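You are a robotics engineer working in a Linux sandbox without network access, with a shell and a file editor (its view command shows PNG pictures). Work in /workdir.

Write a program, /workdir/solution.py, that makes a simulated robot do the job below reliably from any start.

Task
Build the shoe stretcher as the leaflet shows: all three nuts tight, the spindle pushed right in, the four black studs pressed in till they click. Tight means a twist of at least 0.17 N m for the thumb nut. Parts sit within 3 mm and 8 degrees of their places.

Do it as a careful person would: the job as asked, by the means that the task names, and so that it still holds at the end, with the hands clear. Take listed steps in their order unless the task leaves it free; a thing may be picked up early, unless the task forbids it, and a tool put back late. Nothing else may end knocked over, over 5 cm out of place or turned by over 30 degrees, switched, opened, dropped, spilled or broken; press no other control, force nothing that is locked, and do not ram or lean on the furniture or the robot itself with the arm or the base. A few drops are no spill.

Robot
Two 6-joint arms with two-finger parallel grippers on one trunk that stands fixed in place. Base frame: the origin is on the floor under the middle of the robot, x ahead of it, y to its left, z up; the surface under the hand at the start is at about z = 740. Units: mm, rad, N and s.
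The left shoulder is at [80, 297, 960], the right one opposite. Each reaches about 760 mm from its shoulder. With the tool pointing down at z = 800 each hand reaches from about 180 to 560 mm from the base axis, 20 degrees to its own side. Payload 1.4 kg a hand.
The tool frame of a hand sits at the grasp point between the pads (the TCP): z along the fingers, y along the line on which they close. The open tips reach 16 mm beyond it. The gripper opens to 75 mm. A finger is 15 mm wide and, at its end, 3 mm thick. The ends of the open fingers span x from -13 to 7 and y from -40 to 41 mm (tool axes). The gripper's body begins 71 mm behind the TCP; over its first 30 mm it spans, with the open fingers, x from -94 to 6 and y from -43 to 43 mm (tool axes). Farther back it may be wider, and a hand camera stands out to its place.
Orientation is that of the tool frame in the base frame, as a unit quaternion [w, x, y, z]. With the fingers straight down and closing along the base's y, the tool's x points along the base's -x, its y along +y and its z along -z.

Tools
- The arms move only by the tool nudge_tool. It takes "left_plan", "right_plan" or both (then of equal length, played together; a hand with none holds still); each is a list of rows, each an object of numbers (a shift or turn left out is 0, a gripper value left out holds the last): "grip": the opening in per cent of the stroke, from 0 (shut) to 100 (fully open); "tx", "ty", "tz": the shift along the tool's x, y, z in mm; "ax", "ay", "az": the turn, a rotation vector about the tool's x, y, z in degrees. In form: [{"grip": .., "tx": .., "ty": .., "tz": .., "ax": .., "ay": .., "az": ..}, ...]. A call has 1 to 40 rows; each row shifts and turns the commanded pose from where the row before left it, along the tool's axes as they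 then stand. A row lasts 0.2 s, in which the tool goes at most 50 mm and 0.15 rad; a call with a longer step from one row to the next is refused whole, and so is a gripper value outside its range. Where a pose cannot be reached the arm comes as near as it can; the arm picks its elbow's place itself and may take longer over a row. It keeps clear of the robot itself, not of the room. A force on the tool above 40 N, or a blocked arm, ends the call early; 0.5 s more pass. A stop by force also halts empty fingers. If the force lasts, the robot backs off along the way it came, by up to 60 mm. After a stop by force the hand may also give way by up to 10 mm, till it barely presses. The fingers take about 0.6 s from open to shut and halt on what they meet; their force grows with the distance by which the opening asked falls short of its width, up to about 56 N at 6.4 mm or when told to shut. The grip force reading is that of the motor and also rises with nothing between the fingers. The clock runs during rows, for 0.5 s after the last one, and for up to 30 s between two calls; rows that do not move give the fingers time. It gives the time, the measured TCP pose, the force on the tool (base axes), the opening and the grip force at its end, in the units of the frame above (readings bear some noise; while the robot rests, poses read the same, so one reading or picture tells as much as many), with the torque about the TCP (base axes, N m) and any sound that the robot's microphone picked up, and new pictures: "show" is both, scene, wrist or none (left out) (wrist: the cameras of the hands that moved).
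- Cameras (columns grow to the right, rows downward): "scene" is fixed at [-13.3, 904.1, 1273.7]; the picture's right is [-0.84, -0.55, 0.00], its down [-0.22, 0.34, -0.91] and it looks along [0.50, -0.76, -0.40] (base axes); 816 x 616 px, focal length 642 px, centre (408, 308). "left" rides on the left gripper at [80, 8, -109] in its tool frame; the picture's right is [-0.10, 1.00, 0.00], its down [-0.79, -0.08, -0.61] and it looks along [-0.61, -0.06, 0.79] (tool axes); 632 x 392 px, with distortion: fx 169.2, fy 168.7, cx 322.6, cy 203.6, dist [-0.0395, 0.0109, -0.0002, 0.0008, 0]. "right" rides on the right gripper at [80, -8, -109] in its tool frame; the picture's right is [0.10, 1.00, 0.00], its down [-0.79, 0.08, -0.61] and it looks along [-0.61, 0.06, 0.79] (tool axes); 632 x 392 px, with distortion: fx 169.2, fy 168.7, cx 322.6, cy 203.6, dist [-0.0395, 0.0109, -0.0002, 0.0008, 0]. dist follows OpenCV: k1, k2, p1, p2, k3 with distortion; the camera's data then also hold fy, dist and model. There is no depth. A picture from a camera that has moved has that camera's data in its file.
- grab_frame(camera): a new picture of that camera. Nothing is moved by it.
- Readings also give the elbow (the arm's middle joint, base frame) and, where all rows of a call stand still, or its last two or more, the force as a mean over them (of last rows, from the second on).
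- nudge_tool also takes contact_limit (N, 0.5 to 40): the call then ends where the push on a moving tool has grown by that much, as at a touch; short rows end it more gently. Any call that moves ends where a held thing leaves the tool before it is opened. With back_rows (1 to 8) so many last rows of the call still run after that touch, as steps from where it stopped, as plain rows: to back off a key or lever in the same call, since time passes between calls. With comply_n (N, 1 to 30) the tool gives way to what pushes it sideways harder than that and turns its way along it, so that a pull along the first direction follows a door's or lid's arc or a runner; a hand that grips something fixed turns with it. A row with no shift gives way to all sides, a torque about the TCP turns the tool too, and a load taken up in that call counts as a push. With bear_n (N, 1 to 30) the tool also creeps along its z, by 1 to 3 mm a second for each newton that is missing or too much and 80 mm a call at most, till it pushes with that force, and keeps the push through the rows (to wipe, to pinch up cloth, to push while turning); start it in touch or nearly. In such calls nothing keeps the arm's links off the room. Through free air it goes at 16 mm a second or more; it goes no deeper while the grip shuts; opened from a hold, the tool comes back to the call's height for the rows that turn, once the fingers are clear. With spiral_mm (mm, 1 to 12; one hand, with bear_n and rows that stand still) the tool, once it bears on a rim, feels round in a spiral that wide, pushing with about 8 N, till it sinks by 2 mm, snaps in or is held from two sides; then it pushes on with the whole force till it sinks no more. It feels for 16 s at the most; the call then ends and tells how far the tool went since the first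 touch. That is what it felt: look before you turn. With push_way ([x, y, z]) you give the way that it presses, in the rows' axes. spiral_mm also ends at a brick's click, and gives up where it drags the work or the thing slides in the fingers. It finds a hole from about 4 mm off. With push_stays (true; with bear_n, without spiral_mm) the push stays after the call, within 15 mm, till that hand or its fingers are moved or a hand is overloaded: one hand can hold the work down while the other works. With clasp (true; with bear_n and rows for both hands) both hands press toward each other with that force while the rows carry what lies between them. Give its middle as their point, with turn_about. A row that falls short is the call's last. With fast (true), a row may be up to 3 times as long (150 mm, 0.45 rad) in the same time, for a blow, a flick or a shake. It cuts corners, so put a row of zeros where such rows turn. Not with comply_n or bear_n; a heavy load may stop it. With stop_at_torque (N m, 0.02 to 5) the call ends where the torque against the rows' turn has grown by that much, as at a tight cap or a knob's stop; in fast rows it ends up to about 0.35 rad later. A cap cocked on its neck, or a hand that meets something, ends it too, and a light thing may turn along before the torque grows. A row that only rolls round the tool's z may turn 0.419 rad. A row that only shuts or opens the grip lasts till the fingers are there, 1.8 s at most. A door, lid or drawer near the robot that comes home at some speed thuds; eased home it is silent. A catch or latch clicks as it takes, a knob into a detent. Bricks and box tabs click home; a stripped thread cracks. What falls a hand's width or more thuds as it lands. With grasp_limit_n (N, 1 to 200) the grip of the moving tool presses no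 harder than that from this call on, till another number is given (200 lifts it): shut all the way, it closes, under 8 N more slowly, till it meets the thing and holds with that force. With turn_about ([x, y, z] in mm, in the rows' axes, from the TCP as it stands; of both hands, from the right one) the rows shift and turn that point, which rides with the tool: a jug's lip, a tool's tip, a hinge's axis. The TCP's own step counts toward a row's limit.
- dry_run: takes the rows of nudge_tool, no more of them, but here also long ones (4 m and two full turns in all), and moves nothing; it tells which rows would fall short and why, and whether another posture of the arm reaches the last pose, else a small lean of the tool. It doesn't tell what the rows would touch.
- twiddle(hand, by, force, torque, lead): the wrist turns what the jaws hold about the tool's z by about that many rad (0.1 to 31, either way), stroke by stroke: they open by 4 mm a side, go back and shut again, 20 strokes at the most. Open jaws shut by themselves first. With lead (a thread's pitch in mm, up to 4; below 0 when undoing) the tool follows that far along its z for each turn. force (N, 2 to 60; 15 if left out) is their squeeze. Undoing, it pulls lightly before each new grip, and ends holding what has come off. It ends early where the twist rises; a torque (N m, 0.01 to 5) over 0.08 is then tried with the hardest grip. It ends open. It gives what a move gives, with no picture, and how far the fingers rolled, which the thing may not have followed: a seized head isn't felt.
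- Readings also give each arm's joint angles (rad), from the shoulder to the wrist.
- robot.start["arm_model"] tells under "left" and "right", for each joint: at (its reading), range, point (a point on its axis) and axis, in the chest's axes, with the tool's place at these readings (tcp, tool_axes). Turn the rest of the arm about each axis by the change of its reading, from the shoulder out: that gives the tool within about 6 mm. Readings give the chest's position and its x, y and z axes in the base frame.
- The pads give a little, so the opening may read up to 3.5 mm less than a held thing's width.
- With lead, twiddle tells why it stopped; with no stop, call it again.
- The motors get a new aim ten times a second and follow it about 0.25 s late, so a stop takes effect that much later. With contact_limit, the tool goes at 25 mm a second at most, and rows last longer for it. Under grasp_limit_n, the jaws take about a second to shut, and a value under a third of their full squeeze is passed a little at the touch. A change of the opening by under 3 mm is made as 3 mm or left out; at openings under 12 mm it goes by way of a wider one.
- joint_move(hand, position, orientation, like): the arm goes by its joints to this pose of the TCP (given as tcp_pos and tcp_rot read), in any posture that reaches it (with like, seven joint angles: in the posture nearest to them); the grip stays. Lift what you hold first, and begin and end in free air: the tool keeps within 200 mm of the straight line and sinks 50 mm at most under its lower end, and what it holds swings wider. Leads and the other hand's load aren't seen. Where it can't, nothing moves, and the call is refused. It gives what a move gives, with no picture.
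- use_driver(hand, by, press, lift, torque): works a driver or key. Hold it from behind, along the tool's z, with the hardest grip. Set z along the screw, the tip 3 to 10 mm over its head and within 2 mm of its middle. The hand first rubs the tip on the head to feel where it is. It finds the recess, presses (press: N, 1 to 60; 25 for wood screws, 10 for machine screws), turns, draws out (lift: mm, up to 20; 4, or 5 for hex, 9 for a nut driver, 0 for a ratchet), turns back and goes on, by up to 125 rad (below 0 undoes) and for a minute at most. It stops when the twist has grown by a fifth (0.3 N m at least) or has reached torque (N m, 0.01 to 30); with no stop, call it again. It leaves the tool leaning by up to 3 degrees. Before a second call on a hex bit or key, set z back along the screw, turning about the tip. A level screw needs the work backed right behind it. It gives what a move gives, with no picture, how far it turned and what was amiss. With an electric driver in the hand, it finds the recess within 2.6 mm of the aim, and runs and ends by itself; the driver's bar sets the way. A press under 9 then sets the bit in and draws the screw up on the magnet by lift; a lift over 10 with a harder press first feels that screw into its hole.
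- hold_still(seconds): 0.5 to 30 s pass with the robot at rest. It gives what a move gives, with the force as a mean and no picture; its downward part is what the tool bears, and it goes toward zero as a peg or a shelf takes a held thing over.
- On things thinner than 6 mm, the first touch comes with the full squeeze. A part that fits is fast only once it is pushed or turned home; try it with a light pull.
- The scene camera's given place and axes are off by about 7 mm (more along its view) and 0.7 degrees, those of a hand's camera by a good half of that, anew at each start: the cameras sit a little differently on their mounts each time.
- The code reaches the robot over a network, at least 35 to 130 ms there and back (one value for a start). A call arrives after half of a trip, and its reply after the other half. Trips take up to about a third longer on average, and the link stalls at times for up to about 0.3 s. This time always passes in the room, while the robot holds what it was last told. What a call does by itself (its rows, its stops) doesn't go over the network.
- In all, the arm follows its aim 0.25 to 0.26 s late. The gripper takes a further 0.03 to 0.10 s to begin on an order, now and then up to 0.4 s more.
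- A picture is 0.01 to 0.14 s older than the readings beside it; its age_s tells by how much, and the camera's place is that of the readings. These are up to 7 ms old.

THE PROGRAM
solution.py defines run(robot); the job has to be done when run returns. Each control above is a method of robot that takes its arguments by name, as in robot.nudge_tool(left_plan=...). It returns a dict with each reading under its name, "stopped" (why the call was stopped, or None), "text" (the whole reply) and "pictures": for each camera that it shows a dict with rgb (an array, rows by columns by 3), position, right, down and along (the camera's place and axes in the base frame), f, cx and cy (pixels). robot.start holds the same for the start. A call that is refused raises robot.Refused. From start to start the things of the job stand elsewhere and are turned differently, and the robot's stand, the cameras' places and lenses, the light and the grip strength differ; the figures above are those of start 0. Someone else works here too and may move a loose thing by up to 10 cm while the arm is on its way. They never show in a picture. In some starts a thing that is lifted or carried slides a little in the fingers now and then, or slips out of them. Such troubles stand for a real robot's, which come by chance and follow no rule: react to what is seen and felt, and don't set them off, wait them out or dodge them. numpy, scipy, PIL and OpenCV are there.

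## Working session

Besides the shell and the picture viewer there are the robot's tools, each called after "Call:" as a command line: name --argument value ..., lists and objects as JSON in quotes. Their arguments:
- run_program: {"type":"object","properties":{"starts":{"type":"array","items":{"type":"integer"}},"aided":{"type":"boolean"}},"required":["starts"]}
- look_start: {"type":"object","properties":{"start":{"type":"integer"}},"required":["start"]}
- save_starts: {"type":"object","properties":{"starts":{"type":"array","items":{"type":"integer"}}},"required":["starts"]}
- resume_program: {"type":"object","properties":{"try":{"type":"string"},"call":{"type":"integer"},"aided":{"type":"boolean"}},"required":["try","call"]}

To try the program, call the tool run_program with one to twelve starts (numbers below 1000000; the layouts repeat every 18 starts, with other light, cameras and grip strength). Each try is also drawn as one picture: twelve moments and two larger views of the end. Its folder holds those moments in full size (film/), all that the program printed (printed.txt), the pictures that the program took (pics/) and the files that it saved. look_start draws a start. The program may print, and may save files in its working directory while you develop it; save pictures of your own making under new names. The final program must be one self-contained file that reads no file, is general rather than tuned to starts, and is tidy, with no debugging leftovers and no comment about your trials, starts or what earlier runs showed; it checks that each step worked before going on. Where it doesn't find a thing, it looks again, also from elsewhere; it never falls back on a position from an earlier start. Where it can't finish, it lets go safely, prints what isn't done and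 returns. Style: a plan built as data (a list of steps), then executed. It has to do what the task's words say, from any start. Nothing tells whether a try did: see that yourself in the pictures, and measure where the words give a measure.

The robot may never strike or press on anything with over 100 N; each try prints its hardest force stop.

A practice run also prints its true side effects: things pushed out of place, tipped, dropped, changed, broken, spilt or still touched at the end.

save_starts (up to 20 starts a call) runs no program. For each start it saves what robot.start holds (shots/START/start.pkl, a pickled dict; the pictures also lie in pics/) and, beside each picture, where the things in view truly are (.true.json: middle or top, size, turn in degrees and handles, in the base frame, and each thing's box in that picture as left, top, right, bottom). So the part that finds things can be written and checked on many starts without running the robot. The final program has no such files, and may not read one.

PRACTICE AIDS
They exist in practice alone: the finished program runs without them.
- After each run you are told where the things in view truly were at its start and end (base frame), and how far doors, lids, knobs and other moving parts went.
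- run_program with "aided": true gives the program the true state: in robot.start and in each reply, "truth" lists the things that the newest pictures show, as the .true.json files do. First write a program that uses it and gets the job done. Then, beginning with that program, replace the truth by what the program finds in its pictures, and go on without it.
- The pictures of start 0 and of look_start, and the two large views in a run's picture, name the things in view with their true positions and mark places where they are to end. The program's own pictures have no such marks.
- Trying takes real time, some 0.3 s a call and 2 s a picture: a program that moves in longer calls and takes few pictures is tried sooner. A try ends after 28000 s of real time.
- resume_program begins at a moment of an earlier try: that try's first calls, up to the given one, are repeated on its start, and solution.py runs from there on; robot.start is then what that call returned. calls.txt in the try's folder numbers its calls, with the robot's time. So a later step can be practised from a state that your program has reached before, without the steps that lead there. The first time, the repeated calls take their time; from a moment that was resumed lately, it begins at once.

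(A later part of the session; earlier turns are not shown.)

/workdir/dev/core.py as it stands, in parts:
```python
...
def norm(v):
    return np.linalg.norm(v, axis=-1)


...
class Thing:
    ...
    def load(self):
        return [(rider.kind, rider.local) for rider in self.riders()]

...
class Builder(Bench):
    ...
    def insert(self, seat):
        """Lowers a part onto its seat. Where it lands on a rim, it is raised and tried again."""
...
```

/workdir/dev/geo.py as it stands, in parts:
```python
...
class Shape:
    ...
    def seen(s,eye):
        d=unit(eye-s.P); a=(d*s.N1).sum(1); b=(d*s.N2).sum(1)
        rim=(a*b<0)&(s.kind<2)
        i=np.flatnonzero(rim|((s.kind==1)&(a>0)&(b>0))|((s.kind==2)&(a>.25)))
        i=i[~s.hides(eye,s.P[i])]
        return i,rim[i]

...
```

Call:
run_program --starts '[54,55,56,57,58,60,63,64,65,66,80,85]' --aided true

```text
start 54: the program ran to its end; ended at 1331 s after 737 calls; force stops 0; side effects: none; picture: runs/030_start54/film.png
truly, at the start (base frame, mm): stretcher frame middle [473.0, 122.0, 766.0], turned -100.0 degrees; left toe block middle [648.0, -169.0, 758.0], turned -105.0 degrees; right toe block middle [549.0, -120.0, 758.0], turned -106.0 degrees; brass bearing middle [715.0, 503.0, 755.0], turned -21.0 degrees; wedge middle [409.0, 319.0, 760.0], turned 163.0 degrees; heel block middle [481.0, 387.0, 757.0], turned -124.0 degrees; link plate middle [592.0, 283.0, 760.0], turned -3.0 degrees; spindle middle [658.0, 359.0, 764.0], turned -93.0 degrees; pressure stud middle [334.0, -91.0, 758.0], turned -90.0 degrees; pressure stud middle [334.0, -127.0, 758.0], turned -90.0 degrees; pressure stud middle [334.0, -163.0, 758.0], turned -90.0 degrees; pressure stud middle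 [333.0, -199.0, 758.0], turned -90.0 degrees; thumb nut middle [424.0, -143.0, 747.0], turned 97.0 degrees; thumb nut middle [421.0, -74.0, 747.0], turned 131.0 degrees; thumb nut middle [477.0, -318.0, 747.0], turned -124.0 degrees; plug block middle [334.0, -145.0, 747.0], turned -90.0 degrees
truly, at the end (base frame, mm): stretcher frame middle [359.0, 129.0, 766.0], turned -90.0 degrees; left toe block middle [381.0, 50.0, 762.0], turned -90.0 degrees; right toe block middle [338.0, 49.0, 762.0], turned -89.0 degrees; brass bearing middle [359.0, 103.0, 759.0], turned -90.0 degrees; heel block middle [358.0, 222.0, 761.0], turned -89.0 degrees; link plate middle [359.0, 103.0, 777.0], turned -90.0 degrees; spindle middle [359.0, 176.0, 758.0], turned -89.0 degrees; thumb nut middle [372.0, 219.0, 785.0], turned -127.0 degrees; black plug middle [362.0, -498.0, 746.0], turned -90.0 degrees; red plug middle [452.0, -490.0, 747.0], turned -90.0 degrees; plug block middle [332.0, -147.0, 747.0], turned -91.0 degrees
#83 fit the left toe block : the fingers did not get down beside the left toe
#182 fit the bearing : the fingers did not get down beside the bearing
#284 fit the heel block : the heel did not go in
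ALL DONE
t 1330.6 calls 737 cpu 197
rss 782 wall 2543

start 55: the program ran to its end; ended at 1111 s after 639 calls; force stops 0; side effects: none; picture: runs/030_start55/film.png
truly, at the start (base frame, mm): stretcher frame middle [328.0, 138.0, 766.0], turned -178.0 degrees; left toe block middle [563.0, -359.0, 758.0], turned -82.0 degrees; right toe block middle [448.0, -304.0, 758.0], turned -87.0 degrees; brass bearing middle [370.0, 43.0, 755.0], turned -62.0 degrees; wedge middle [283.0, 206.0, 760.0], turned 104.0 degrees; heel block middle [458.0, -39.0, 757.0], turned -155.0 degrees; link plate middle [528.0, 137.0, 760.0], turned 8.0 degrees; spindle middle [577.0, 224.0, 764.0], turned -82.0 degrees; pressure stud middle [237.0, -305.0, 758.0], turned -85.0 degrees; pressure stud middle [241.0, -340.0, 758.0], turned -85.0 degrees; pressure stud middle [244.0, -376.0, 758.0], turned -85.0 degrees; pressure stud middle [247.0, -412.0, 758.0], turned -85.0 degrees; thumb nut middle [348.0, -224.0, 747.0], turned -131.0 degrees; thumb nut middle [278.0, -235.0, 747.0], turned -63.0 degrees; thumb nut middle [380.0, -408.0, 747.0], turned -80.0 degrees; spindle board middle [535.0, 209.0, 753.0], turned -82.0 degrees
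truly, at the end (base frame, mm): stretcher frame middle [285.0, -4.0, 766.0], turned -88.0 degrees; left toe block middle [309.0, -83.0, 762.0], turned -88.0 degrees; right toe block middle [266.0, -85.0, 762.0], turned -88.0 degrees; brass bearing middle [286.0, -31.0, 759.0], turned -88.0 degrees; heel block middle [282.0, 88.0, 761.0], turned -88.0 degrees; link plate middle [286.0, -31.0, 777.0], turned 92.0 degrees; spindle middle [284.0, 42.0, 758.0], turned -88.0 degrees; pressure stud middle [305.0, -116.0, 779.0], turned -14.0 degrees; thumb nut middle [310.0, -31.0, 786.0], turned 159.0 degrees; thumb nut middle [262.0, -32.0, 786.0], turned -105.0 degrees; thumb nut middle [296.0, 86.0, 785.0], turned -104.0 degrees; plug block middle [243.0, -357.0, 747.0], turned -83.0 degrees; black plug middle [262.0, -648.0, 746.0], turned -90.0 degrees; red plug middle [352.0, -640.0, 747.0], turned -90.0 degrees
ALL DONE
t 1111.1 calls 639 cpu 133
rss 772 wall 2186

start 56: the program ran to its end; ended at 1025 s after 586 calls; force stops 0; side effects: none; picture: runs/030_start56/film.png
truly, at the start (base frame, mm): stretcher frame middle [317.0, -83.0, 766.0], turned -145.0 degrees; left toe block middle [466.0, -279.0, 758.0], turned -94.0 degrees; right toe block middle [398.0, -293.0, 758.0], turned -94.0 degrees; brass bearing middle [231.0, 43.0, 755.0], turned -143.0 degrees; wedge middle [252.0, 250.0, 760.0], turned 16.0 degrees; heel block middle [307.0, 354.0, 757.0], turned -64.0 degrees; link plate middle [412.0, 89.0, 760.0], turned 7.0 degrees; spindle middle [463.0, 175.0, 764.0], turned -83.0 degrees; pressure stud middle [199.0, -232.0, 758.0], turned -66.0 degrees; pressure stud middle [214.0, -265.0, 758.0], turned -66.0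 degrees; pressure stud middle [228.0, -298.0, 758.0], turned -66.0 degrees; pressure stud middle [243.0, -330.0, 758.0], turned -66.0 degrees; thumb nut middle [329.0, -205.0, 747.0], turned -92.0 degrees; thumb nut middle [337.0, -253.0, 747.0], turned -27.0 degrees; thumb nut middle [332.0, -363.0, 747.0], turned -6.0 degrees; plug block middle [221.0, -281.0, 747.0], turned -66.0 degrees
truly, at the end (base frame, mm): stretcher frame middle [313.0, -30.0, 766.0], turned -82.0 degrees; left toe block middle [346.0, -107.0, 762.0], turned -82.0 degrees; right toe block middle [303.0, -113.0, 762.0], turned -82.0 degrees; brass bearing middle [317.0, -57.0, 759.0], turned -82.0 degrees; wedge middle [323.0, -102.0, 764.0], turned -83.0 degrees; heel block middle [300.0, 61.0, 761.0], turned -83.0 degrees; link plate middle [316.0, -57.0, 777.0], turned 98.0 degrees; spindle middle [307.0, 15.0, 758.0], turned -82.0 degrees; pressure stud middle [299.0, -105.0, 783.0], turned 23.0 degrees; pressure stud middle [313.0, -144.0, 779.0], turned 66.0 degrees; pressure stud middle [345.0, -140.0, 779.0], turned 23.0 degrees; thumb nut middle [293.0, -60.0, 786.0], turned -164.0 degrees; thumb nut middle [314.0, 61.0, 785.0], turned -37.0 degrees; black plug middle [212.0, -598.0, 746.0], turned -90.0 degrees; red plug middle [302.0, -590.0, 747.0], turned -90.0 degrees; plug block middle [220.0, -282.0, 747.0], turned -66.0 degrees
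ALL DONE
t 1025.4 calls 586 cpu 139
rss 747 wall 2057

start 57: the program ran to its end; ended at 1061 s after 553 calls; force stops 0; side effects: none; picture: runs/030_start57/film.png
truly, at the start (base frame, mm): stretcher frame middle [490.0, -87.0, 766.0], turned 83.0 degrees; left toe block middle [539.0, -315.0, 758.0], turned -98.0 degrees; right toe block middle [444.0, -319.0, 758.0], turned -85.0 degrees; brass bearing middle [610.0, 103.0, 755.0], turned -146.0 degrees; wedge middle [355.0, 139.0, 760.0], turned 167.0 degrees; heel block middle [254.0, -126.0, 757.0], turned -125.0 degrees; link plate middle [511.0, 202.0, 760.0], turned 8.0 degrees; spindle middle [560.0, 289.0, 764.0], turned -82.0 degrees; pressure stud middle [244.0, -221.0, 758.0], turned -83.0 degrees; pressure stud middle [248.0, -256.0, 758.0], turned -83.0 degrees; pressure stud middle [252.0, -292.0, 758.0], turned -83.0 degrees; pressure stud middle [257.0, -328.0, 758.0], turned -83.0 degrees; thumb nut middle [416.0, -94.0, 747.0], turned -160.0 degrees; thumb nut middle [356.0, -281.0, 747.0], turned 121.0 degrees; thumb nut middle [360.0, -331.0, 747.0], turned -148.0 degrees; plug block middle [250.0, -274.0, 747.0], turned -83.0 degrees
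truly, at the end (base frame, mm): stretcher frame middle [360.0, -37.0, 766.0], turned -86.0 degrees; left toe block middle [387.0, -116.0, 762.0], turned -86.0 degrees; right toe block middle [344.0, -119.0, 762.0], turned -86.0 degrees; brass bearing middle [361.0, -61.0, 759.0], turned -86.0 degrees; wedge middle [365.0, -110.0, 764.0], turned -87.0 degrees; heel block middle [353.0, 54.0, 761.0], turned -86.0 degrees; link plate middle [362.0, -64.0, 777.0], turned 94.0 degrees; spindle middle [356.0, 9.0, 758.0], turned -86.0 degrees; pressure stud middle [340.0, -112.0, 783.0], turned 79.0 degrees; pressure stud middle [390.0, -108.0, 783.0], turned -9.0 degrees; pressure stud middle [352.0, -151.0, 779.0], turned -26.0 degrees; pressure stud middle [384.0, -149.0, 779.0], turned -26.0 degrees; thumb nut middle [338.0, -66.0, 786.0], turned -164.0 degrees; thumb nut middle [385.0, -63.0, 786.0], turned 47.0 degrees; thumb nut middle [367.0, 53.0, 785.0], turned 169.0 degrees; black plug middle [262.0, -648.0, 746.0], turned -90.0 degrees
ALL DONE
t 1060.7 calls 553 cpu 154
rss 792 wall 2107

start 58: the program ran to its end; ended at 1073 s after 585 calls; force stops 0; side effects: none; picture: runs/030_start58/film.png
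truly, at the start (base frame, mm): stretcher frame middle [455.0, -56.0, 766.0], turned -8.0 degrees; left toe block middle [612.0, -354.0, 758.0], turned -127.0 degrees; right toe block middle [500.0, -205.0, 758.0], turned -104.0 degrees; brass bearing middle [316.0, 305.0, 755.0], turned -38.0 degrees; wedge middle [427.0, 73.0, 760.0], turned 17.0 degrees; heel block middle [419.0, 398.0, 757.0], turned 160.0 degrees; link plate middle [560.0, 147.0, 760.0], turned 9.0 degrees; spindle middle [608.0, 235.0, 764.0], turned -81.0 degrees; pressure stud middle [298.0, -223.0, 758.0], turned -95.0 degrees; pressure stud middle [295.0, -259.0, 758.0], turned -95.0 degrees; pressure stud middle [292.0, -295.0, 758.0], turned -95.0 degrees; pressure stud middle [288.0, -330.0, 758.0], turned -95.0 degrees; thumb nut middle [422.0, -211.0, 747.0], turned -46.0 degrees; thumb nut middle [366.0, -246.0, 747.0], turned 168.0 degrees; thumb nut middle [356.0, -339.0, 747.0], turned 147.0 degrees; plug block middle [293.0, -277.0, 747.0], turned -95.0 degrees
truly, at the end (base frame, mm): stretcher frame middle [324.0, -11.0, 766.0], turned -90.0 degrees; left toe block middle [345.0, -91.0, 762.0], turned -90.0 degrees; right toe block middle [302.0, -91.0, 762.0], turned -91.0 degrees; brass bearing middle [324.0, -38.0, 759.0], turned -90.0 degrees; wedge middle [324.0, -82.0, 764.0], turned -90.0 degrees; heel block middle [324.0, 81.0, 761.0], turned -90.0 degrees; link plate middle [323.0, -37.0, 777.0], turned 89.0 degrees; spindle middle [324.0, 35.0, 758.0], turned -90.0 degrees; pressure stud middle [299.0, -83.0, 783.0], turned -105.0 degrees; pressure stud middle [348.0, -83.0, 783.0], turned -150.0 degrees; pressure stud middle [307.0, -123.0, 779.0], turned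 -90.0 degrees; pressure stud middle [339.0, -123.0, 779.0], turned -135.0 degrees; thumb nut middle [300.0, -38.0, 786.0], turned -129.0 degrees; thumb nut middle [348.0, -38.0, 786.0], turned -141.0 degrees; thumb nut middle [338.0, 79.0, 785.0], turned 92.0 degrees; black plug middle [312.0, -648.0, 746.0], turned -90.0 degrees
ALL DONE
t 1072.8 calls 585 cpu 155
rss 811 wall 2189

start 60: the program ran to its end; ended at 1077 s after 592 calls; force stops 0; side effects: none; picture: runs/030_start60/film.png
truly, at the start (base frame, mm): stretcher frame middle [461.0, 3.0, 766.0], turned 123.0 degrees; left toe block middle [561.0, -212.0, 758.0], turned -68.0 degrees; right toe block middle [426.0, -194.0, 758.0], turned -77.0 degrees; brass bearing middle [318.0, 16.0, 755.0], turned 46.0 degrees; wedge middle [283.0, 298.0, 760.0], turned 121.0 degrees; heel block middle [364.0, 222.0, 757.0], turned 110.0 degrees; link plate middle [502.0, 293.0, 760.0], turned 8.0 degrees; spindle middle [552.0, 379.0, 764.0], turned -82.0 degrees; pressure stud middle [242.0, -156.0, 758.0], turned -94.0 degrees; pressure stud middle [240.0, -192.0, 758.0], turned -94.0 degrees; pressure stud middle [238.0, -228.0, 758.0], turned -94.0 degrees; pressure stud middle [235.0, -264.0, 758.0], turned -94.0 degrees; thumb nut middle [254.0, -78.0, 747.0], turned -112.0 degrees; thumb nut middle [352.0, -148.0, 747.0], turned -157.0 degrees; thumb nut middle [469.0, -382.0, 747.0], turned 157.0 degrees; plug block middle [239.0, -210.0, 747.0], turned -94.0 degrees
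truly, at the end (base frame, mm): stretcher frame middle [390.0, 64.0, 766.0], turned -78.0 degrees; left toe block middle [428.0, -10.0, 762.0], turned -78.0 degrees; right toe block middle [386.0, -19.0, 762.0], turned -78.0 degrees; brass bearing middle [396.0, 38.0, 759.0], turned -78.0 degrees; wedge middle [405.0, -7.0, 764.0], turned -78.0 degrees; heel block middle [370.0, 154.0, 761.0], turned -78.0 degrees; link plate middle [396.0, 38.0, 777.0], turned 102.0 degrees; spindle middle [381.0, 109.0, 758.0], turned -78.0 degrees; pressure stud middle [381.0, -12.0, 783.0], turned 117.0 degrees; pressure stud middle [430.0, -1.0, 783.0], turned -48.0 degrees; pressure stud middle [398.0, -49.0, 779.0], turned 117.0 degrees; thumb nut middle [373.0, 33.0, 786.0], turned -107.0 degrees; thumb nut middle [419.0, 43.0, 786.0], turned 139.0 degrees; thumb nut middle [385.0, 155.0, 785.0], turned 74.0 degrees; black plug middle [262.0, -548.0, 746.0], turned -90.0 degrees; red plug middle [352.0, -540.0, 747.0], turned -90.0 degrees
ALL DONE
t 1076.6 calls 592 cpu 145
rss 748 wall 2143

start 63: the program ran to its end; ended at 1137 s after 639 calls; force stops 0; side effects: none; picture: runs/030_start63/film.png
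truly, at the start (base frame, mm): stretcher frame middle [550.0, -10.0, 766.0], turned 8.0 degrees; left toe block middle [624.0, -219.0, 758.0], turned -113.0 degrees; right toe block middle [527.0, -296.0, 758.0], turned -80.0 degrees; brass bearing middle [399.0, 140.0, 755.0], turned -179.0 degrees; wedge middle [349.0, 88.0, 760.0], turned 130.0 degrees; heel block middle [385.0, 262.0, 757.0], turned -131.0 degrees; link plate middle [603.0, 250.0, 760.0], turned 18.0 degrees; spindle middle [637.0, 344.0, 764.0], turned -72.0 degrees; pressure stud middle [358.0, -175.0, 758.0], turned -76.0 degrees; pressure stud middle [367.0, -210.0, 758.0], turned -76.0 degrees; pressure stud middle [376.0, -245.0, 758.0], turned -76.0 degrees; pressure stud middle [385.0, -279.0, 758.0], turned -76.0 degrees; thumb nut middle [487.0, -95.0, 747.0], turned 56.0 degrees; thumb nut middle [530.0, -172.0, 747.0], turned -86.0 degrees; thumb nut middle [436.0, -337.0, 747.0], turned -82.0 degrees; black plug middle [362.0, -598.0, 746.0], turned -90.0 degrees
truly, at the end (base frame, mm): stretcher frame middle [358.0, 39.0, 766.0], turned -95.0 degrees; left toe block middle [373.0, -42.0, 762.0], turned -95.0 degrees; right toe block middle [329.0, -38.0, 762.0], turned -95.0 degrees; brass bearing middle [355.0, 13.0, 759.0], turned 85.0 degrees; wedge middle [352.0, -32.0, 764.0], turned -95.0 degrees; heel block middle [367.0, 130.0, 761.0], turned -95.0 degrees; link plate middle [355.0, 13.0, 777.0], turned -95.0 degrees; spindle middle [363.0, 85.0, 758.0], turned -96.0 degrees; pressure stud middle [326.0, -30.0, 783.0], turned -155.0 degrees; pressure stud middle [377.0, -35.0, 783.0], turned -81.0 degrees; pressure stud middle [332.0, -71.0, 779.0], turned 129.0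 degrees; pressure stud middle [364.0, -74.0, 779.0], turned 160.0 degrees; thumb nut middle [332.0, 15.0, 786.0], turned -93.0 degrees; thumb nut middle [380.0, 10.0, 786.0], turned 104.0 degrees; thumb nut middle [380.0, 128.0, 785.0], turned 21.0 degrees; black plug middle [362.0, -598.0, 746.0], turned -90.0 degrees
#249 fit the link plate : the link did not go right down
ALL DONE
t 1136.9 calls 639 cpu 144
rss 779 wall 2296

start 64: the program ran to its end; ended at 1074 s after 597 calls; force stops 0; side effects: none; picture: runs/030_start64/film.png
truly, at the start (base frame, mm): stretcher frame middle [500.0, 65.0, 766.0], turned 56.0 degrees; left toe block middle [578.0, -276.0, 758.0], turned -90.0 degrees; right toe block middle [510.0, -284.0, 758.0], turned -90.0 degrees; brass bearing middle [337.0, 227.0, 755.0], turned 73.0 degrees; wedge middle [331.0, 77.0, 760.0], turned 8.0 degrees; heel block middle [384.0, 377.0, 757.0], turned 3.0 degrees; link plate middle [506.0, 250.0, 760.0], turned -4.0 degrees; spindle middle [572.0, 325.0, 764.0], turned -94.0 degrees; pressure stud middle [305.0, -184.0, 758.0], turned -89.0 degrees; pressure stud middle [306.0, -220.0, 758.0], turned -89.0 degrees; pressure stud middle [306.0, -256.0, 758.0], turned -89.0 degrees; pressure stud middle [307.0, -292.0, 758.0], turned -89.0 degrees; thumb nut middle [386.0, -129.0, 747.0], turned -72.0 degrees; thumb nut middle [397.0, -325.0, 747.0], turned 113.0 degrees; thumb nut middle [511.0, -421.0, 747.0], turned -6.0 degrees; spindle board middle [527.0, 319.0, 753.0], turned -94.0 degrees
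truly, at the end (base frame, mm): stretcher frame middle [398.0, 56.0, 766.0], turned -91.0 degrees; left toe block middle [418.0, -24.0, 762.0], turned -91.0 degrees; right toe block middle [374.0, -24.0, 762.0], turned -91.0 degrees; brass bearing middle [396.0, 29.0, 759.0], turned -91.0 degrees; heel block middle [400.0, 149.0, 761.0], turned -91.0 degrees; link plate middle [397.0, 29.0, 777.0], turned 89.0 degrees; spindle middle [399.0, 103.0, 758.0], turned -91.0 degrees; thumb nut middle [414.0, 146.0, 785.0], turned -39.0 degrees; black plug middle [312.0, -598.0, 746.0], turned -90.0 degrees; red plug middle [402.0, -590.0, 747.0], turned -90.0 degrees; plug block middle [303.0, -240.0, 747.0], turned -89.0 degrees; spindle board middle [524.0, 319.0, 753.0], turned -93.0 degrees
ALL DONE
t 1073.7 calls 597 cpu 145
rss 793 wall 2194

start 65: the program ran to its end; ended at 1172 s after 610 calls; force stops 0; side effects: none; picture: runs/030_start65/film.png
truly, at the start (base frame, mm): stretcher frame middle [495.0, -68.0, 766.0], turned 2.0 degrees; left toe block middle [638.0, -241.0, 758.0], turned -110.0 degrees; right toe block middle [544.0, -229.0, 758.0], turned -95.0 degrees; brass bearing middle [489.0, 132.0, 755.0], turned -95.0 degrees; wedge middle [450.0, 329.0, 760.0], turned 128.0 degrees; heel block middle [664.0, 142.0, 757.0], turned 64.0 degrees; link plate middle [592.0, 309.0, 760.0], turned -3.0 degrees; spindle middle [658.0, 385.0, 764.0], turned -93.0 degrees; pressure stud middle [343.0, -172.0, 758.0], turned -79.0 degrees; pressure stud middle [349.0, -207.0, 758.0], turned -79.0 degrees; pressure stud middle [356.0, -243.0, 758.0], turned -79.0 degrees; pressure stud middle [363.0, -278.0, 758.0], turned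 -79.0 degrees; thumb nut middle [433.0, -160.0, 747.0], turned -57.0 degrees; thumb nut middle [483.0, -177.0, 747.0], turned 154.0 degrees; thumb nut middle [430.0, -372.0, 747.0], turned 37.0 degrees; black plug middle [362.0, -548.0, 746.0], turned -90.0 degrees
truly, at the end (base frame, mm): stretcher frame middle [361.0, 38.0, 766.0], turned -82.0 degrees; left toe block middle [395.0, -38.0, 762.0], turned -82.0 degrees; right toe block middle [351.0, -44.0, 762.0], turned -82.0 degrees; brass bearing middle [366.0, 12.0, 759.0], turned -82.0 degrees; wedge middle [372.0, -33.0, 764.0], turned -85.0 degrees; heel block middle [349.0, 129.0, 761.0], turned -82.0 degrees; link plate middle [365.0, 12.0, 777.0], turned -82.0 degrees; spindle middle [356.0, 84.0, 758.0], turned -82.0 degrees; pressure stud middle [347.0, -36.0, 783.0], turned 159.0 degrees; pressure stud middle [397.0, -30.0, 783.0], turned 143.0 degrees; pressure stud middle [361.0, -75.0, 779.0], turned 114.0 degrees; pressure stud middle [394.0, -70.0, 779.0], turned -52.0 degrees; thumb nut middle [342.0, 8.0, 786.0], turned -77.0 degrees; thumb nut middle [389.0, 15.0, 786.0], turned -145.0 degrees; thumb nut middle [362.0, 129.0, 785.0], turned -38.0 degrees; black plug middle [362.0, -548.0, 746.0], turned -90.0 degrees
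ALL DONE
t 1171.8 calls 610 cpu 159
rss 793 wall 2344

start 66: the program ran to its end; ended at 1334 s after 685 calls; force stops 0; side effects: none; picture: runs/030_start66/film.png
truly, at the start (base frame, mm): stretcher frame middle [540.0, -91.0, 766.0], turned 117.0 degrees; left toe block middle [731.0, -337.0, 758.0], turned -106.0 degrees; right toe block middle [532.0, -331.0, 758.0], turned -82.0 degrees; brass bearing middle [343.0, 121.0, 755.0], turned -103.0 degrees; wedge middle [336.0, -33.0, 760.0], turned 41.0 degrees; heel block middle [402.0, 191.0, 757.0], turned -24.0 degrees; link plate middle [577.0, 171.0, 760.0], turned -21.0 degrees; spindle middle [663.0, 223.0, 764.0], turned -111.0 degrees; pressure stud middle [344.0, -305.0, 758.0], turned -90.0 degrees; pressure stud middle [344.0, -341.0, 758.0], turned -90.0 degrees; pressure stud middle [344.0, -377.0, 758.0], turned -90.0 degrees; pressure stud middle [344.0, -413.0, 758.0], turned -90.0 degrees; thumb nut middle [466.0, -248.0, 747.0], turned 13.0 degrees; thumb nut middle [449.0, -377.0, 747.0], turned 102.0 degrees; thumb nut middle [476.0, -453.0, 747.0], turned 56.0 degrees; plug block middle [344.0, -359.0, 747.0], turned -90.0 degrees
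truly, at the end (base frame, mm): stretcher frame middle [420.0, -22.0, 766.0], turned -91.0 degrees; left toe block middle [440.0, -103.0, 762.0], turned -91.0 degrees; right toe block middle [397.0, -102.0, 762.0], turned -91.0 degrees; brass bearing middle [419.0, -49.0, 759.0], turned -92.0 degrees; wedge middle [419.0, -94.0, 764.0], turned -93.0 degrees; heel block middle [422.0, 70.0, 761.0], turned -91.0 degrees; spindle middle [421.0, 24.0, 758.0], turned -91.0 degrees; pressure stud middle [394.0, -94.0, 783.0], turned 149.0 degrees; pressure stud middle [444.0, -95.0, 783.0], turned 119.0 degrees; pressure stud middle [403.0, -134.0, 779.0], turned 119.0 degrees; pressure stud middle [434.0, -135.0, 779.0], turned -77.0 degrees; thumb nut middle [436.0, 68.0, 785.0], turned 53.0 degrees; plug block middle [342.0, -359.0, 747.0], turned -90.0 degrees; black plug middle [362.0, -698.0, 746.0], turned -90.0 degrees; red plug middle [452.0, -690.0, 747.0], turned -90.0 degrees
#310 tighten the left nut : the nut slipped out
#551 push the spindle in : the spindle did not go into the heel block
ALL DONE
t 1334.1 calls 685 cpu 224
rss 794 wall 2620

start 80: the program ran to its end; ended at 1266 s after 687 calls; force stops 0; side effects: none; picture: runs/030_start80/film.png
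truly, at the start (base frame, mm): stretcher frame middle [545.0, 51.0, 766.0], turned 105.0 degrees; left toe block middle [721.0, -159.0, 758.0], turned -66.0 degrees; right toe block middle [587.0, -254.0, 758.0], turned -74.0 degrees; brass bearing middle [437.0, 97.0, 755.0], turned 12.0 degrees; wedge middle [484.0, 262.0, 760.0], turned 172.0 degrees; heel block middle [422.0, -10.0, 757.0], turned 87.0 degrees; link plate middle [613.0, 263.0, 760.0], turned -25.0 degrees; spindle middle [703.0, 309.0, 764.0], turned -115.0 degrees; pressure stud middle [408.0, -144.0, 758.0], turned -77.0 degrees; pressure stud middle [416.0, -179.0, 758.0], turned -77.0 degrees; pressure stud middle [424.0, -214.0, 758.0], turned -77.0 degrees; pressure stud middle [432.0, -249.0, 758.0], turned -77.0 degrees; thumb nut middle [603.0, -128.0, 747.0], turned 72.0 degrees; thumb nut middle [450.0, -310.0, 747.0], turned -164.0 degrees; thumb nut middle [557.0, -434.0, 747.0], turned 139.0 degrees; black plug middle [412.0, -598.0, 746.0], turned -90.0 degrees
truly, at the end (base frame, mm): stretcher frame middle [410.0, 82.0, 766.0], turned -88.0 degrees; left toe block middle [433.0, 3.0, 762.0], turned -88.0 degrees; right toe block middle [391.0, 1.0, 762.0], turned -88.0 degrees; brass bearing middle [411.0, 55.0, 759.0], turned -88.0 degrees; wedge middle [412.0, 10.0, 764.0], turned -88.0 degrees; heel block middle [407.0, 174.0, 761.0], turned -88.0 degrees; link plate middle [411.0, 56.0, 777.0], turned -88.0 degrees; spindle middle [409.0, 128.0, 758.0], turned -88.0 degrees; pressure stud middle [387.0, 9.0, 783.0], turned 122.0 degrees; pressure stud middle [437.0, 11.0, 783.0], turned -44.0 degrees; pressure stud middle [398.0, -31.0, 779.0], turned 121.0 degrees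; pressure stud middle [429.0, -30.0, 779.0], turned 121.0 degrees; thumb nut middle [387.0, 54.0, 786.0], turned -29.0 degrees; thumb nut middle [435.0, 56.0, 786.0], turned 60.0 degrees; thumb nut middle [421.0, 172.0, 785.0], turned 112.0 degrees; black plug middle [412.0, -598.0, 746.0], turned -90.0 degrees
#421 tighten the left nut : the nut did not go in
ALL DONE
t 1266.0 calls 687 cpu 170
rss 778 wall 2411

start 85: the program ran to its end; ended at 1065 s after 595 calls; force stops 0; side effects: none; picture: runs/030_start85/film.png
truly, at the start (base frame, mm): stretcher frame middle [379.0, -18.0, 766.0], turned -122.0 degrees; left toe block middle [636.0, -282.0, 758.0], turned -82.0 degrees; right toe block middle [542.0, -281.0, 758.0], turned -86.0 degrees; brass bearing middle [519.0, 39.0, 755.0], turned 56.0 degrees; wedge middle [691.0, 176.0, 760.0], turned 61.0 degrees; heel block middle [609.0, -132.0, 757.0], turned 64.0 degrees; link plate middle [560.0, 140.0, 760.0], turned -3.0 degrees; spindle middle [625.0, 216.0, 764.0], turned -93.0 degrees; pressure stud middle [375.0, -195.0, 758.0], turned -76.0 degrees; pressure stud middle [384.0, -230.0, 758.0], turned -76.0 degrees; pressure stud middle [392.0, -264.0, 758.0], turned -76.0 degrees; pressure stud middle [401.0, -299.0, 758.0], turned -76.0 degrees; thumb nut middle [528.0, -148.0, 747.0], turned -131.0 degrees; thumb nut middle [486.0, -315.0, 747.0], turned 19.0 degrees; thumb nut middle [455.0, -438.0, 747.0], turned 64.0 degrees; plug block middle [388.0, -247.0, 747.0], turned -76.0 degrees
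truly, at the end (base frame, mm): stretcher frame middle [358.0, 14.0, 766.0], turned -91.0 degrees; left toe block middle [377.0, -66.0, 762.0], turned -91.0 degrees; right toe block middle [334.0, -65.0, 762.0], turned -91.0 degrees; brass bearing middle [357.0, -13.0, 759.0], turned 89.0 degrees; wedge middle [356.0, -58.0, 764.0], turned -92.0 degrees; heel block middle [360.0, 106.0, 761.0], turned -91.0 degrees; link plate middle [357.0, -12.0, 777.0], turned -91.0 degrees; spindle middle [359.0, 60.0, 758.0], turned -91.0 degrees; pressure stud middle [381.0, -58.0, 783.0], turned -46.0 degrees; pressure stud middle [339.0, -98.0, 779.0], turned 134.0 degrees; pressure stud middle [371.0, -98.0, 779.0], turned -1.0 degrees; thumb nut middle [373.0, 104.0, 785.0], turned 171.0 degrees; black plug middle [362.0, -648.0, 746.0], turned -90.0 degrees; red plug middle [452.0, -640.0, 747.0], turned -90.0 degrees; plug block middle [384.0, -248.0, 747.0], turned -76.0 degrees
ALL DONE
t 1065.1 calls 595 cpu 153
rss 775 wall 2127
```

```bash
cd /workdir; export OMP_NUM_THREADS=1 OPENBLAS_NUM_THREADS=1; cat dev/fin.py; cd dev; (ulimit -v 3500000; timeout 300 python fin.py '030_*')
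```

```text
# final true state in frame axes: fin.py run-glob
import sys,glob,os; sys.path.insert(0,'/workdir/dev'); import lg, numpy as np
np.set_printoptions(precision=1,suppress=True,linewidth=200)
for d in sorted(glob.glob('/workdir/runs/'+sys.argv[1])):
    if not os.path.exists(d+'/log.pk'): continue
    L=lg.load(os.path.basename(d)); out=[]
    for e in L[::-1]:
        tr=e[3].get('truth') or []; n={t['name']:t for t in tr}
        if 'stretcher frame' in n and 'spindle' in n and 'wedge' in n and 'heel block' in n:
            f=n['stretcher frame']; a=np.radians(f['yaw']); u=np.array([np.cos(a),np.sin(a)])
            x=lambda k:(np.array(n[k]['centre'][:2])-f['centre'][:2])@u
            out.append([x('spindle'),x('wedge'),x('heel block')])
            if len(out)>14: break
    if out: print(os.path.basename(d),np.mean(out,0),np.std(out,0)[0].round(1),len(out))
030_start54 [-47.   70.3 -93. ] 0.0 15
030_start55 [-46.   72.1 -92. ] 0.0 15
030_start56 [-45.4  72.7 -91.9] 0.0 15
030_start57 [-46.2  73.2 -91.3] 0.0 15
030_start58 [-46.   71.1 -92. ] 0.0 15
030_start60 [-46.7  72.4 -92.3] 0.6 15
030_start63 [-46.3  71.3 -92.1] 0.0 15
030_start64 [-47.  71. -93.] 0.0 15
030_start65 [-46.3  71.1 -92. ] 0.1 15
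030_start66 [-46.  72. -92.] 0.0 15
030_start80 [-46.  72. -92.] 0.0 15
030_start85 [-46.  72. -92.] 0.0 15
## ctx7: tap (closed fingertips) for wedge/bearing/link/stud; watcher hand for spindle; starts 1000-1999 in the dev hook = drop tests; dev/plan2.py = planner test for fallen parts
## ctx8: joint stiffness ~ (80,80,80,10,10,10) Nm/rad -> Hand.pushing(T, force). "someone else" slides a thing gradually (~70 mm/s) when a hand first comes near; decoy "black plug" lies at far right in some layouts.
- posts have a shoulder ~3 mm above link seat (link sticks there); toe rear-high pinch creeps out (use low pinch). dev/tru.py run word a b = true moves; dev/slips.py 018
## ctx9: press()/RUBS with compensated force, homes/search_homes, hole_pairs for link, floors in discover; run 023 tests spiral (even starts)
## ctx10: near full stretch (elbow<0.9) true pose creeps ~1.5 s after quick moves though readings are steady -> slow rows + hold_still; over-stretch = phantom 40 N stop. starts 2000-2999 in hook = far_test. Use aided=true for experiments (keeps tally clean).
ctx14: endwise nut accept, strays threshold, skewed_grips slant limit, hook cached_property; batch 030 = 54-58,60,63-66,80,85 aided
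```

```bash
cd /workdir; export OMP_NUM_THREADS=1 OPENBLAS_NUM_THREADS=1; cat > dev/fin2.py <<'E'
import sys,glob,os; sys.path.insert(0,'/workdir/dev'); import lg, numpy as np
for d in sorted(glob.glob('/workdir/runs/'+sys.argv[1])):
    if not os.path.exists(d+'/log.pk'): continue
    L=lg.load(os.path.basename(d)); seen={}; snaps=sum('snap' in e[3].get('text','') for e in L)
    for e in L:
        tr=e[3].get('truth') or []; f=[t for t in tr if t['name']=='stretcher frame']
        if not f: continue
        f=f[0]; a=np.radians(f['yaw']); R=np.array([[np.cos(a),np.sin(a)],[-np.sin(a),np.cos(a)]])
        for t in tr:
            p=R@(np.array(t['centre'][:2])-f['centre'][:2])
            if t['name'] in('pressure stud','thumb nut') and abs(p[0])<125 and abs(p[1])<30 and t['centre'][2]<795:
                key=min([(27,24),(27,-24),(-90,13.5),(72,25),(72,-25),(112,16),(112,-16)],key=lambda k:np.linalg.norm(p-k))
                if np.linalg.norm(p-key)<4: seen[key]=f"{t['centre'][2]:.0f}"+('t' if t.get('tilt',0)>3 else '')
    print(os.path.basename(d),'snaps',snaps,[seen.get(k) for k in [(27,24),(27,-24),(-90,13.5),(72,25),(72,-25),(112,16),(112,-16)]])
E
(ulimit -v 3500000; timeout 300 python dev/fin2.py '030_*'); for s in 54 63 66 80; do echo == $s; grep -n "SETBACK\|LOST" runs/030_start$s/trace.txt | head; done
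```

```text
030_start54 snaps 4 ['786', '786', '785', '783', '783', '779', '779']
030_start55 snaps 4 ['786', '786', '785', '783', '783', '779', '779']
030_start56 snaps 5 ['786', '786', '785', '783', '783', '779', '779']
030_start57 snaps 4 ['786', '786', '785', '783', '783', '779', '779']
030_start58 snaps 4 ['786', '786', '785', '783', '783', '779', '779']
030_start60 snaps 4 ['786', '786', '785', '783', '783', '779', '779']
030_start63 snaps 4 ['786', '786', '785', '783', '783', '779', '779']
030_start64 snaps 4 ['786', '786', '785', '783', '783', '779', '779']
030_start65 snaps 4 ['786', '786', '785', '783', '783', '779', '779']
030_start66 snaps 4 ['786', '786', '785', '783', '783', '779', '779']
030_start80 snaps 4 ['786', '786', '785', '783', '783', '779', '779']
030_start85 snaps 4 ['786', '786', '785', '783', '783', '779', '779']
== 54
56:#83 SETBACK the fingers did not get down beside the left toe
120:#182 SETBACK the fingers did not get down beside the bearing
192:#284 SETBACK the heel did not go in
== 63
152:#249 SETBACK the link did not go right down
== 66
42:#59  LOST left toe [ 635. -305.  740.] y-107
188:#310  LOST nut [ 471. -237.  780.] y68
189:#310 SETBACK the nut slipped out
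326:#551 SETBACK the spindle did not go into the heel block
== 80
61:#98  LOST left toe [ 662. -195.  740.] y-66
254:#421 SETBACK the nut did not go in
```

View /workdir/runs/030_start54/film.png

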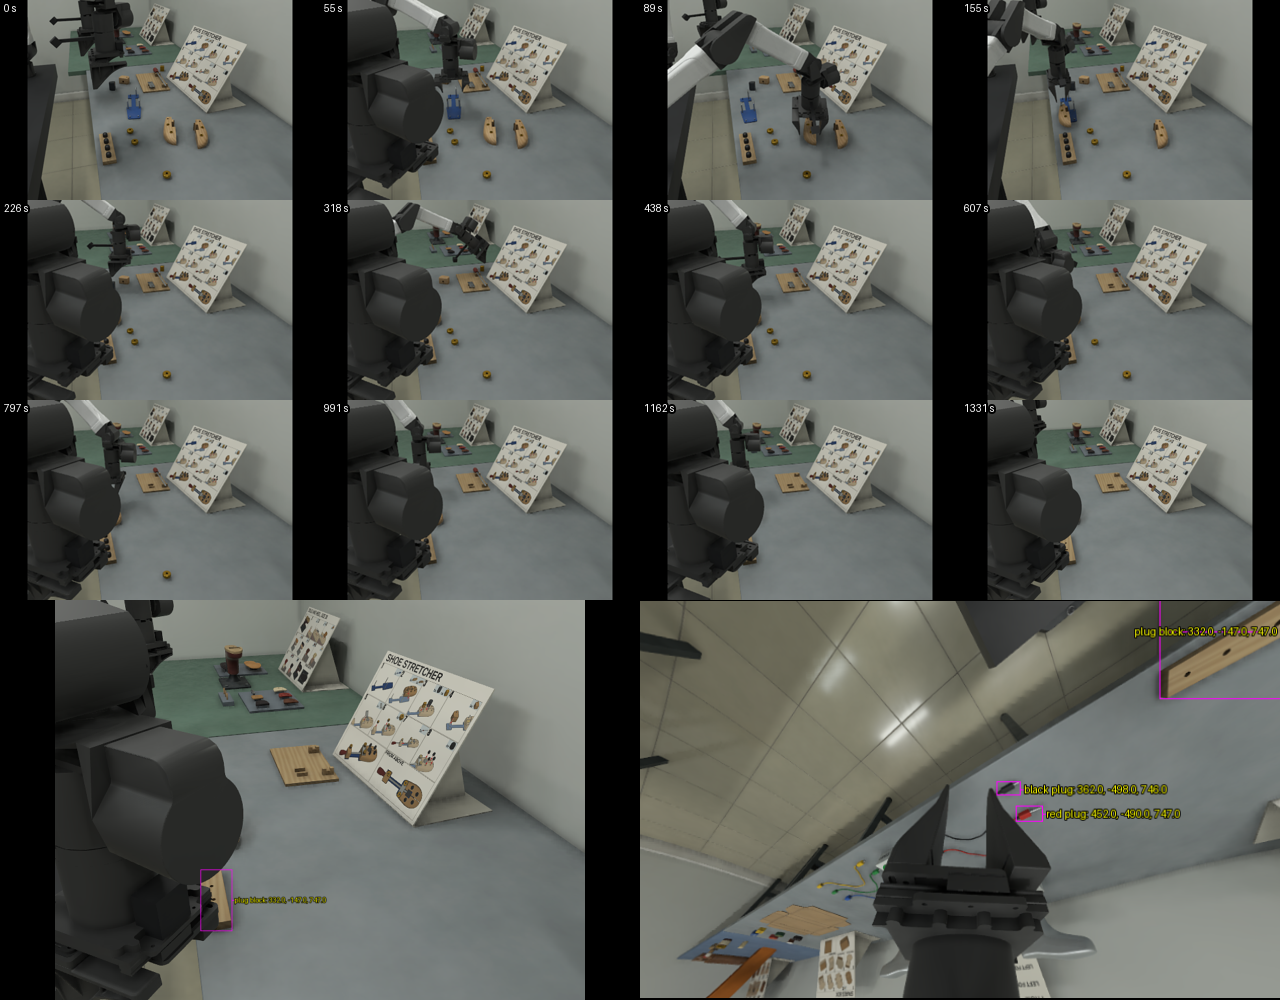

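```bash
cd /workdir; export OMP_NUM_THREADS=1 OPENBLAS_NUM_THREADS=1; python - <<'E'
import sys; sys.path.insert(0,'dev'); import lg
L=lg.load('030_start56')
for e in L:
    if 'heard' in e[3].get('text',''): print(e[0],e[1],e[3]['t'],[l for l in e[3]['text'].split('\n') if 'heard' in l],e[3].get('right_tcp_pos'),e[3].get('left_tcp_pos'),e[3].get('right_gripper_width'))
E
grep -n "===" runs/030_start56/trace.txt | tail -6; sed -n 150,196p runs/030_start54/trace.txt | cut -c1-170
```

```text
514 nudge_tool 910.6 ['heard: snap'] [293.7, -100.8, 796.4] [231.3, 497.3, 950.7] 14.4
533 nudge_tool 941.5 ['heard: snap'] [342.8, -96.1, 797.2] [231.3, 497.7, 951.1] 14.4
552 nudge_tool 972.5 ['heard: snap'] [306.9, -142.5, 791.4] [231.2, 497.8, 951.2] 14.4
553 nudge_tool 974.2 ['heard: pop'] [309.2, -143.2, 793.4] [231.2, 497.8, 951.2] 14.4
561 nudge_tool 984.5 ['heard: snap'] [309.7, -144.4, 804.2] [231.2, 497.9, 951.3] 0.0
579 nudge_tool 1011.9 ['heard: snap'] [340.2, -138.3, 790.8] [231.2, 497.9, 951.3] 14.4
207:=== #378 t648 cpu91 tighten the heel nut 0
245:=== #454 t806 cpu103 push the spindle in 0
273:=== #497 t880 cpu118 press the rear stud into the right toe block 0
287:=== #517 t914 cpu123 press the rear stud into the left toe block 0
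301:=== #536 t946 cpu128 press the front stud into the right toe block 0
321:=== #563 t987 cpu134 press the front stud into the left toe block 0
#235  look l heel:T0.90
#235  observe ['heel'] False heel0.89
#237  look l heel:T0.88
#239  grasped heel F[-0. -0.  2.] Mz-0.04 w35.5 lag[-1.2  1.  -3.1] off [-0.8  0.2 -1.6]
#241  look l heel:T0.80 (dz-0 tilt1/1)
#244  look l frame:T0.72 heel:T0.80 (dz-1 tilt0/0)
#245     F[-0.  1.  1.] Mz0.00 w35.5 lag[ 0.  -0.7 -1. ] off [-0.5  0.2 53.1] yaw-1
#246  look l frame:T0.73 heel:T0.81 (dz-1 tilt0/0)
#247     F[ 4. -1. -1.] Mz0.03 w35.5 lag[-1.1 -0.3 -0.3] off [ 0.2  0.7 38.2] yaw-0
#248     F[ 0. -2.  6.] Mz0.00 w35.5 lag[ -1.1  -0.7 -11.3] off [-0.2  0.8 32.4] yaw-0
#249     F[1. 0. 5.] Mz0.02 w35.5 lag[-2.   0.4 -8.3] off [ 0.6  2.  32.6] yaw-0
#250     F[0. 1. 4.] Mz-0.01 w35.5 lag[-1.6  0.6 -8. ] off [ 0.8  0.4 32.6] yaw-0
#251     F[-0.  0.  5.] Mz0.01 w35.5 lag[-2.2  0.6 -7.9] off [ 0.9  1.7 32.5] yaw-1
#252     F[ 0. -0.  5.] Mz-0.01 w35.5 lag[-2.   0.5 -8.3] off [-0.4  0.5 32.7] yaw-0
#253     F[ 1. -0. -1.] Mz0.01 w35.5 lag[-1.1  0.2  2.6] off [-0.3 -0.6 37. ] yaw-0
#255  look l frame:T0.71 heel:T0.83 (dz-0 tilt0/0)
#256     F[ 0. -0.  5.] Mz0.01 w35.5 lag[-2.8  0.5 -7.9] off [ 0.8  0.9 32.7] yaw0
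#257     F[-1. -0.  5.] Mz-0.01 w35.5 lag[-2.   1.1 -8.1] off [ 0.5  0.8 32.7] yaw-1
#258     F[1. 0. 6.] Mz0.02 w35.5 lag[-3.5  1.3 -7.7] off [ 0.4  0.8 32.4] yaw-1
#259     F[-1.  0.  5.] Mz0.01 w35.5 lag[-2.3  1.  -8.3] off [ 1.2  0.2 32.6] yaw0
#260     F[ 2. -1.  5.] Mz0.06 w35.5 lag[-2.5  1.3 -8.1] off [-0.5  0.6 32.8] yaw0
#261     F[-1.  1.  3.] Mz0.01 w35.5 lag[-3.4  1.3 -7.5] off [ 0.7  0.1 32.3] yaw-1
#262     F[ 1.  1. -1.] Mz-0.04 w35.5 lag[-2.   1.   3.1] off [-0.1 -0.8 36.2] yaw-0
#264  look l frame:T0.72 heel:T0.83 (dz-0 tilt1/0)
#265     F[0. 0. 6.] Mz-0.01 w35.5 lag[-2.4  0.7 -8.4] off [-0.1  0.8 32.7] yaw-0
#266     F[-0. -0.  5.] Mz0.00 w35.5 lag[-3.9  1.2 -7.6] off [-0.8  0.8 32.4] yaw1
#267     F[1. 0. 4.] Mz0.02 w35.5 lag[-3.5  0.8 -8.1] off [ 1.   0.5 32.6] yaw-0
#268     F[ 2. -1.  6.] Mz0.04 w35.5 lag[-2.9  0.9 -7.8] off [-0.8  0.8 32.5] yaw-1
#269     F[1. 1. 5.] Mz-0.01 w35.5 lag[-4.8  1.4 -7.8] off [ 0.4  0.4 32.5] yaw0
#270     F[-1.  1.  5.] Mz-0.02 w35.5 lag[-2.4  1.3 -8. ] off [ 1.4 -0.1 32.6] yaw1
#271     F[ 0. -0. -2.] Mz0.03 w35.5 lag[-1.9  1.9  3.1] off [ 0.5 -1.6 36.5] yaw0
#273  look l frame:T0.72 heel:T0.82 (dz0 tilt0/0)
#274     F[-0.  0.  5.] Mz-0.01 w35.5 lag[-4.4  1.7 -7.8] off [-0.9  1.2 32.6] yaw-0
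#275     F[1. 0. 6.] Mz0.02 w35.5 lag[-4.7  0.8 -8. ] off [ 0.5 -0.  32.6] yaw-0
#276     F[0. 0. 6.] Mz0.01 w35.5 lag[-2.5  1.5 -7.9] off [ 0.4 -0.  32.6] yaw1
#277     F[ 1. -0.  5.] Mz0.00 w35.5 lag[-4.3  2.4 -7.9] off [ 0.1 -0.3 32.6] yaw1
#278     F[1. 0. 4.] Mz0.00 w35.5 lag[-2.8  1.2 -7.8] off [ 1.1 -0.6 32.6] yaw-1
#279     F[-2.  0.  5.] Mz0.06 w35.5 lag[-2.1  2.3 -7.9] off [-0.6 -0.6 32.5] yaw-0
#280     F[ 0. -1. -1.] Mz0.00 w35.5 lag[-1.6  1.7  2.9] off [-0.2 -1.9 36.5] yaw0
#282  look l frame:T0.71 heel:T0.83 (dz-1 tilt0/0)
#283     F[ 1. -0.  5.] Mz-0.02 w35.5 lag[-5.  1. -8.] off [-0.4  0.5 32.6] yaw2
#284     F[-1.  0.  5.] Mz0.03 w35.5 lag[-2.5  0.7 -8.1] off [-0.   0.1 32.6] yaw1
#284 SETBACK the heel did not go in
=== #284 t469 cpu87 fit the heel block 1
#285     F[-1.  0. -1.] Mz-0.02 w35.5 lag[ 2.2 -0.1  2.9] off [-0.8 -5.  56.2] yaw1
#287  look l frame:T0.73 heel:T0.82 (dz-1 tilt0/1)
#288     F[0. 1. 1.] Mz0.02 w35.5 lag[ 0.3 -0.1 -1.1] off [-0.1 -0.  53.1] yaw1
```

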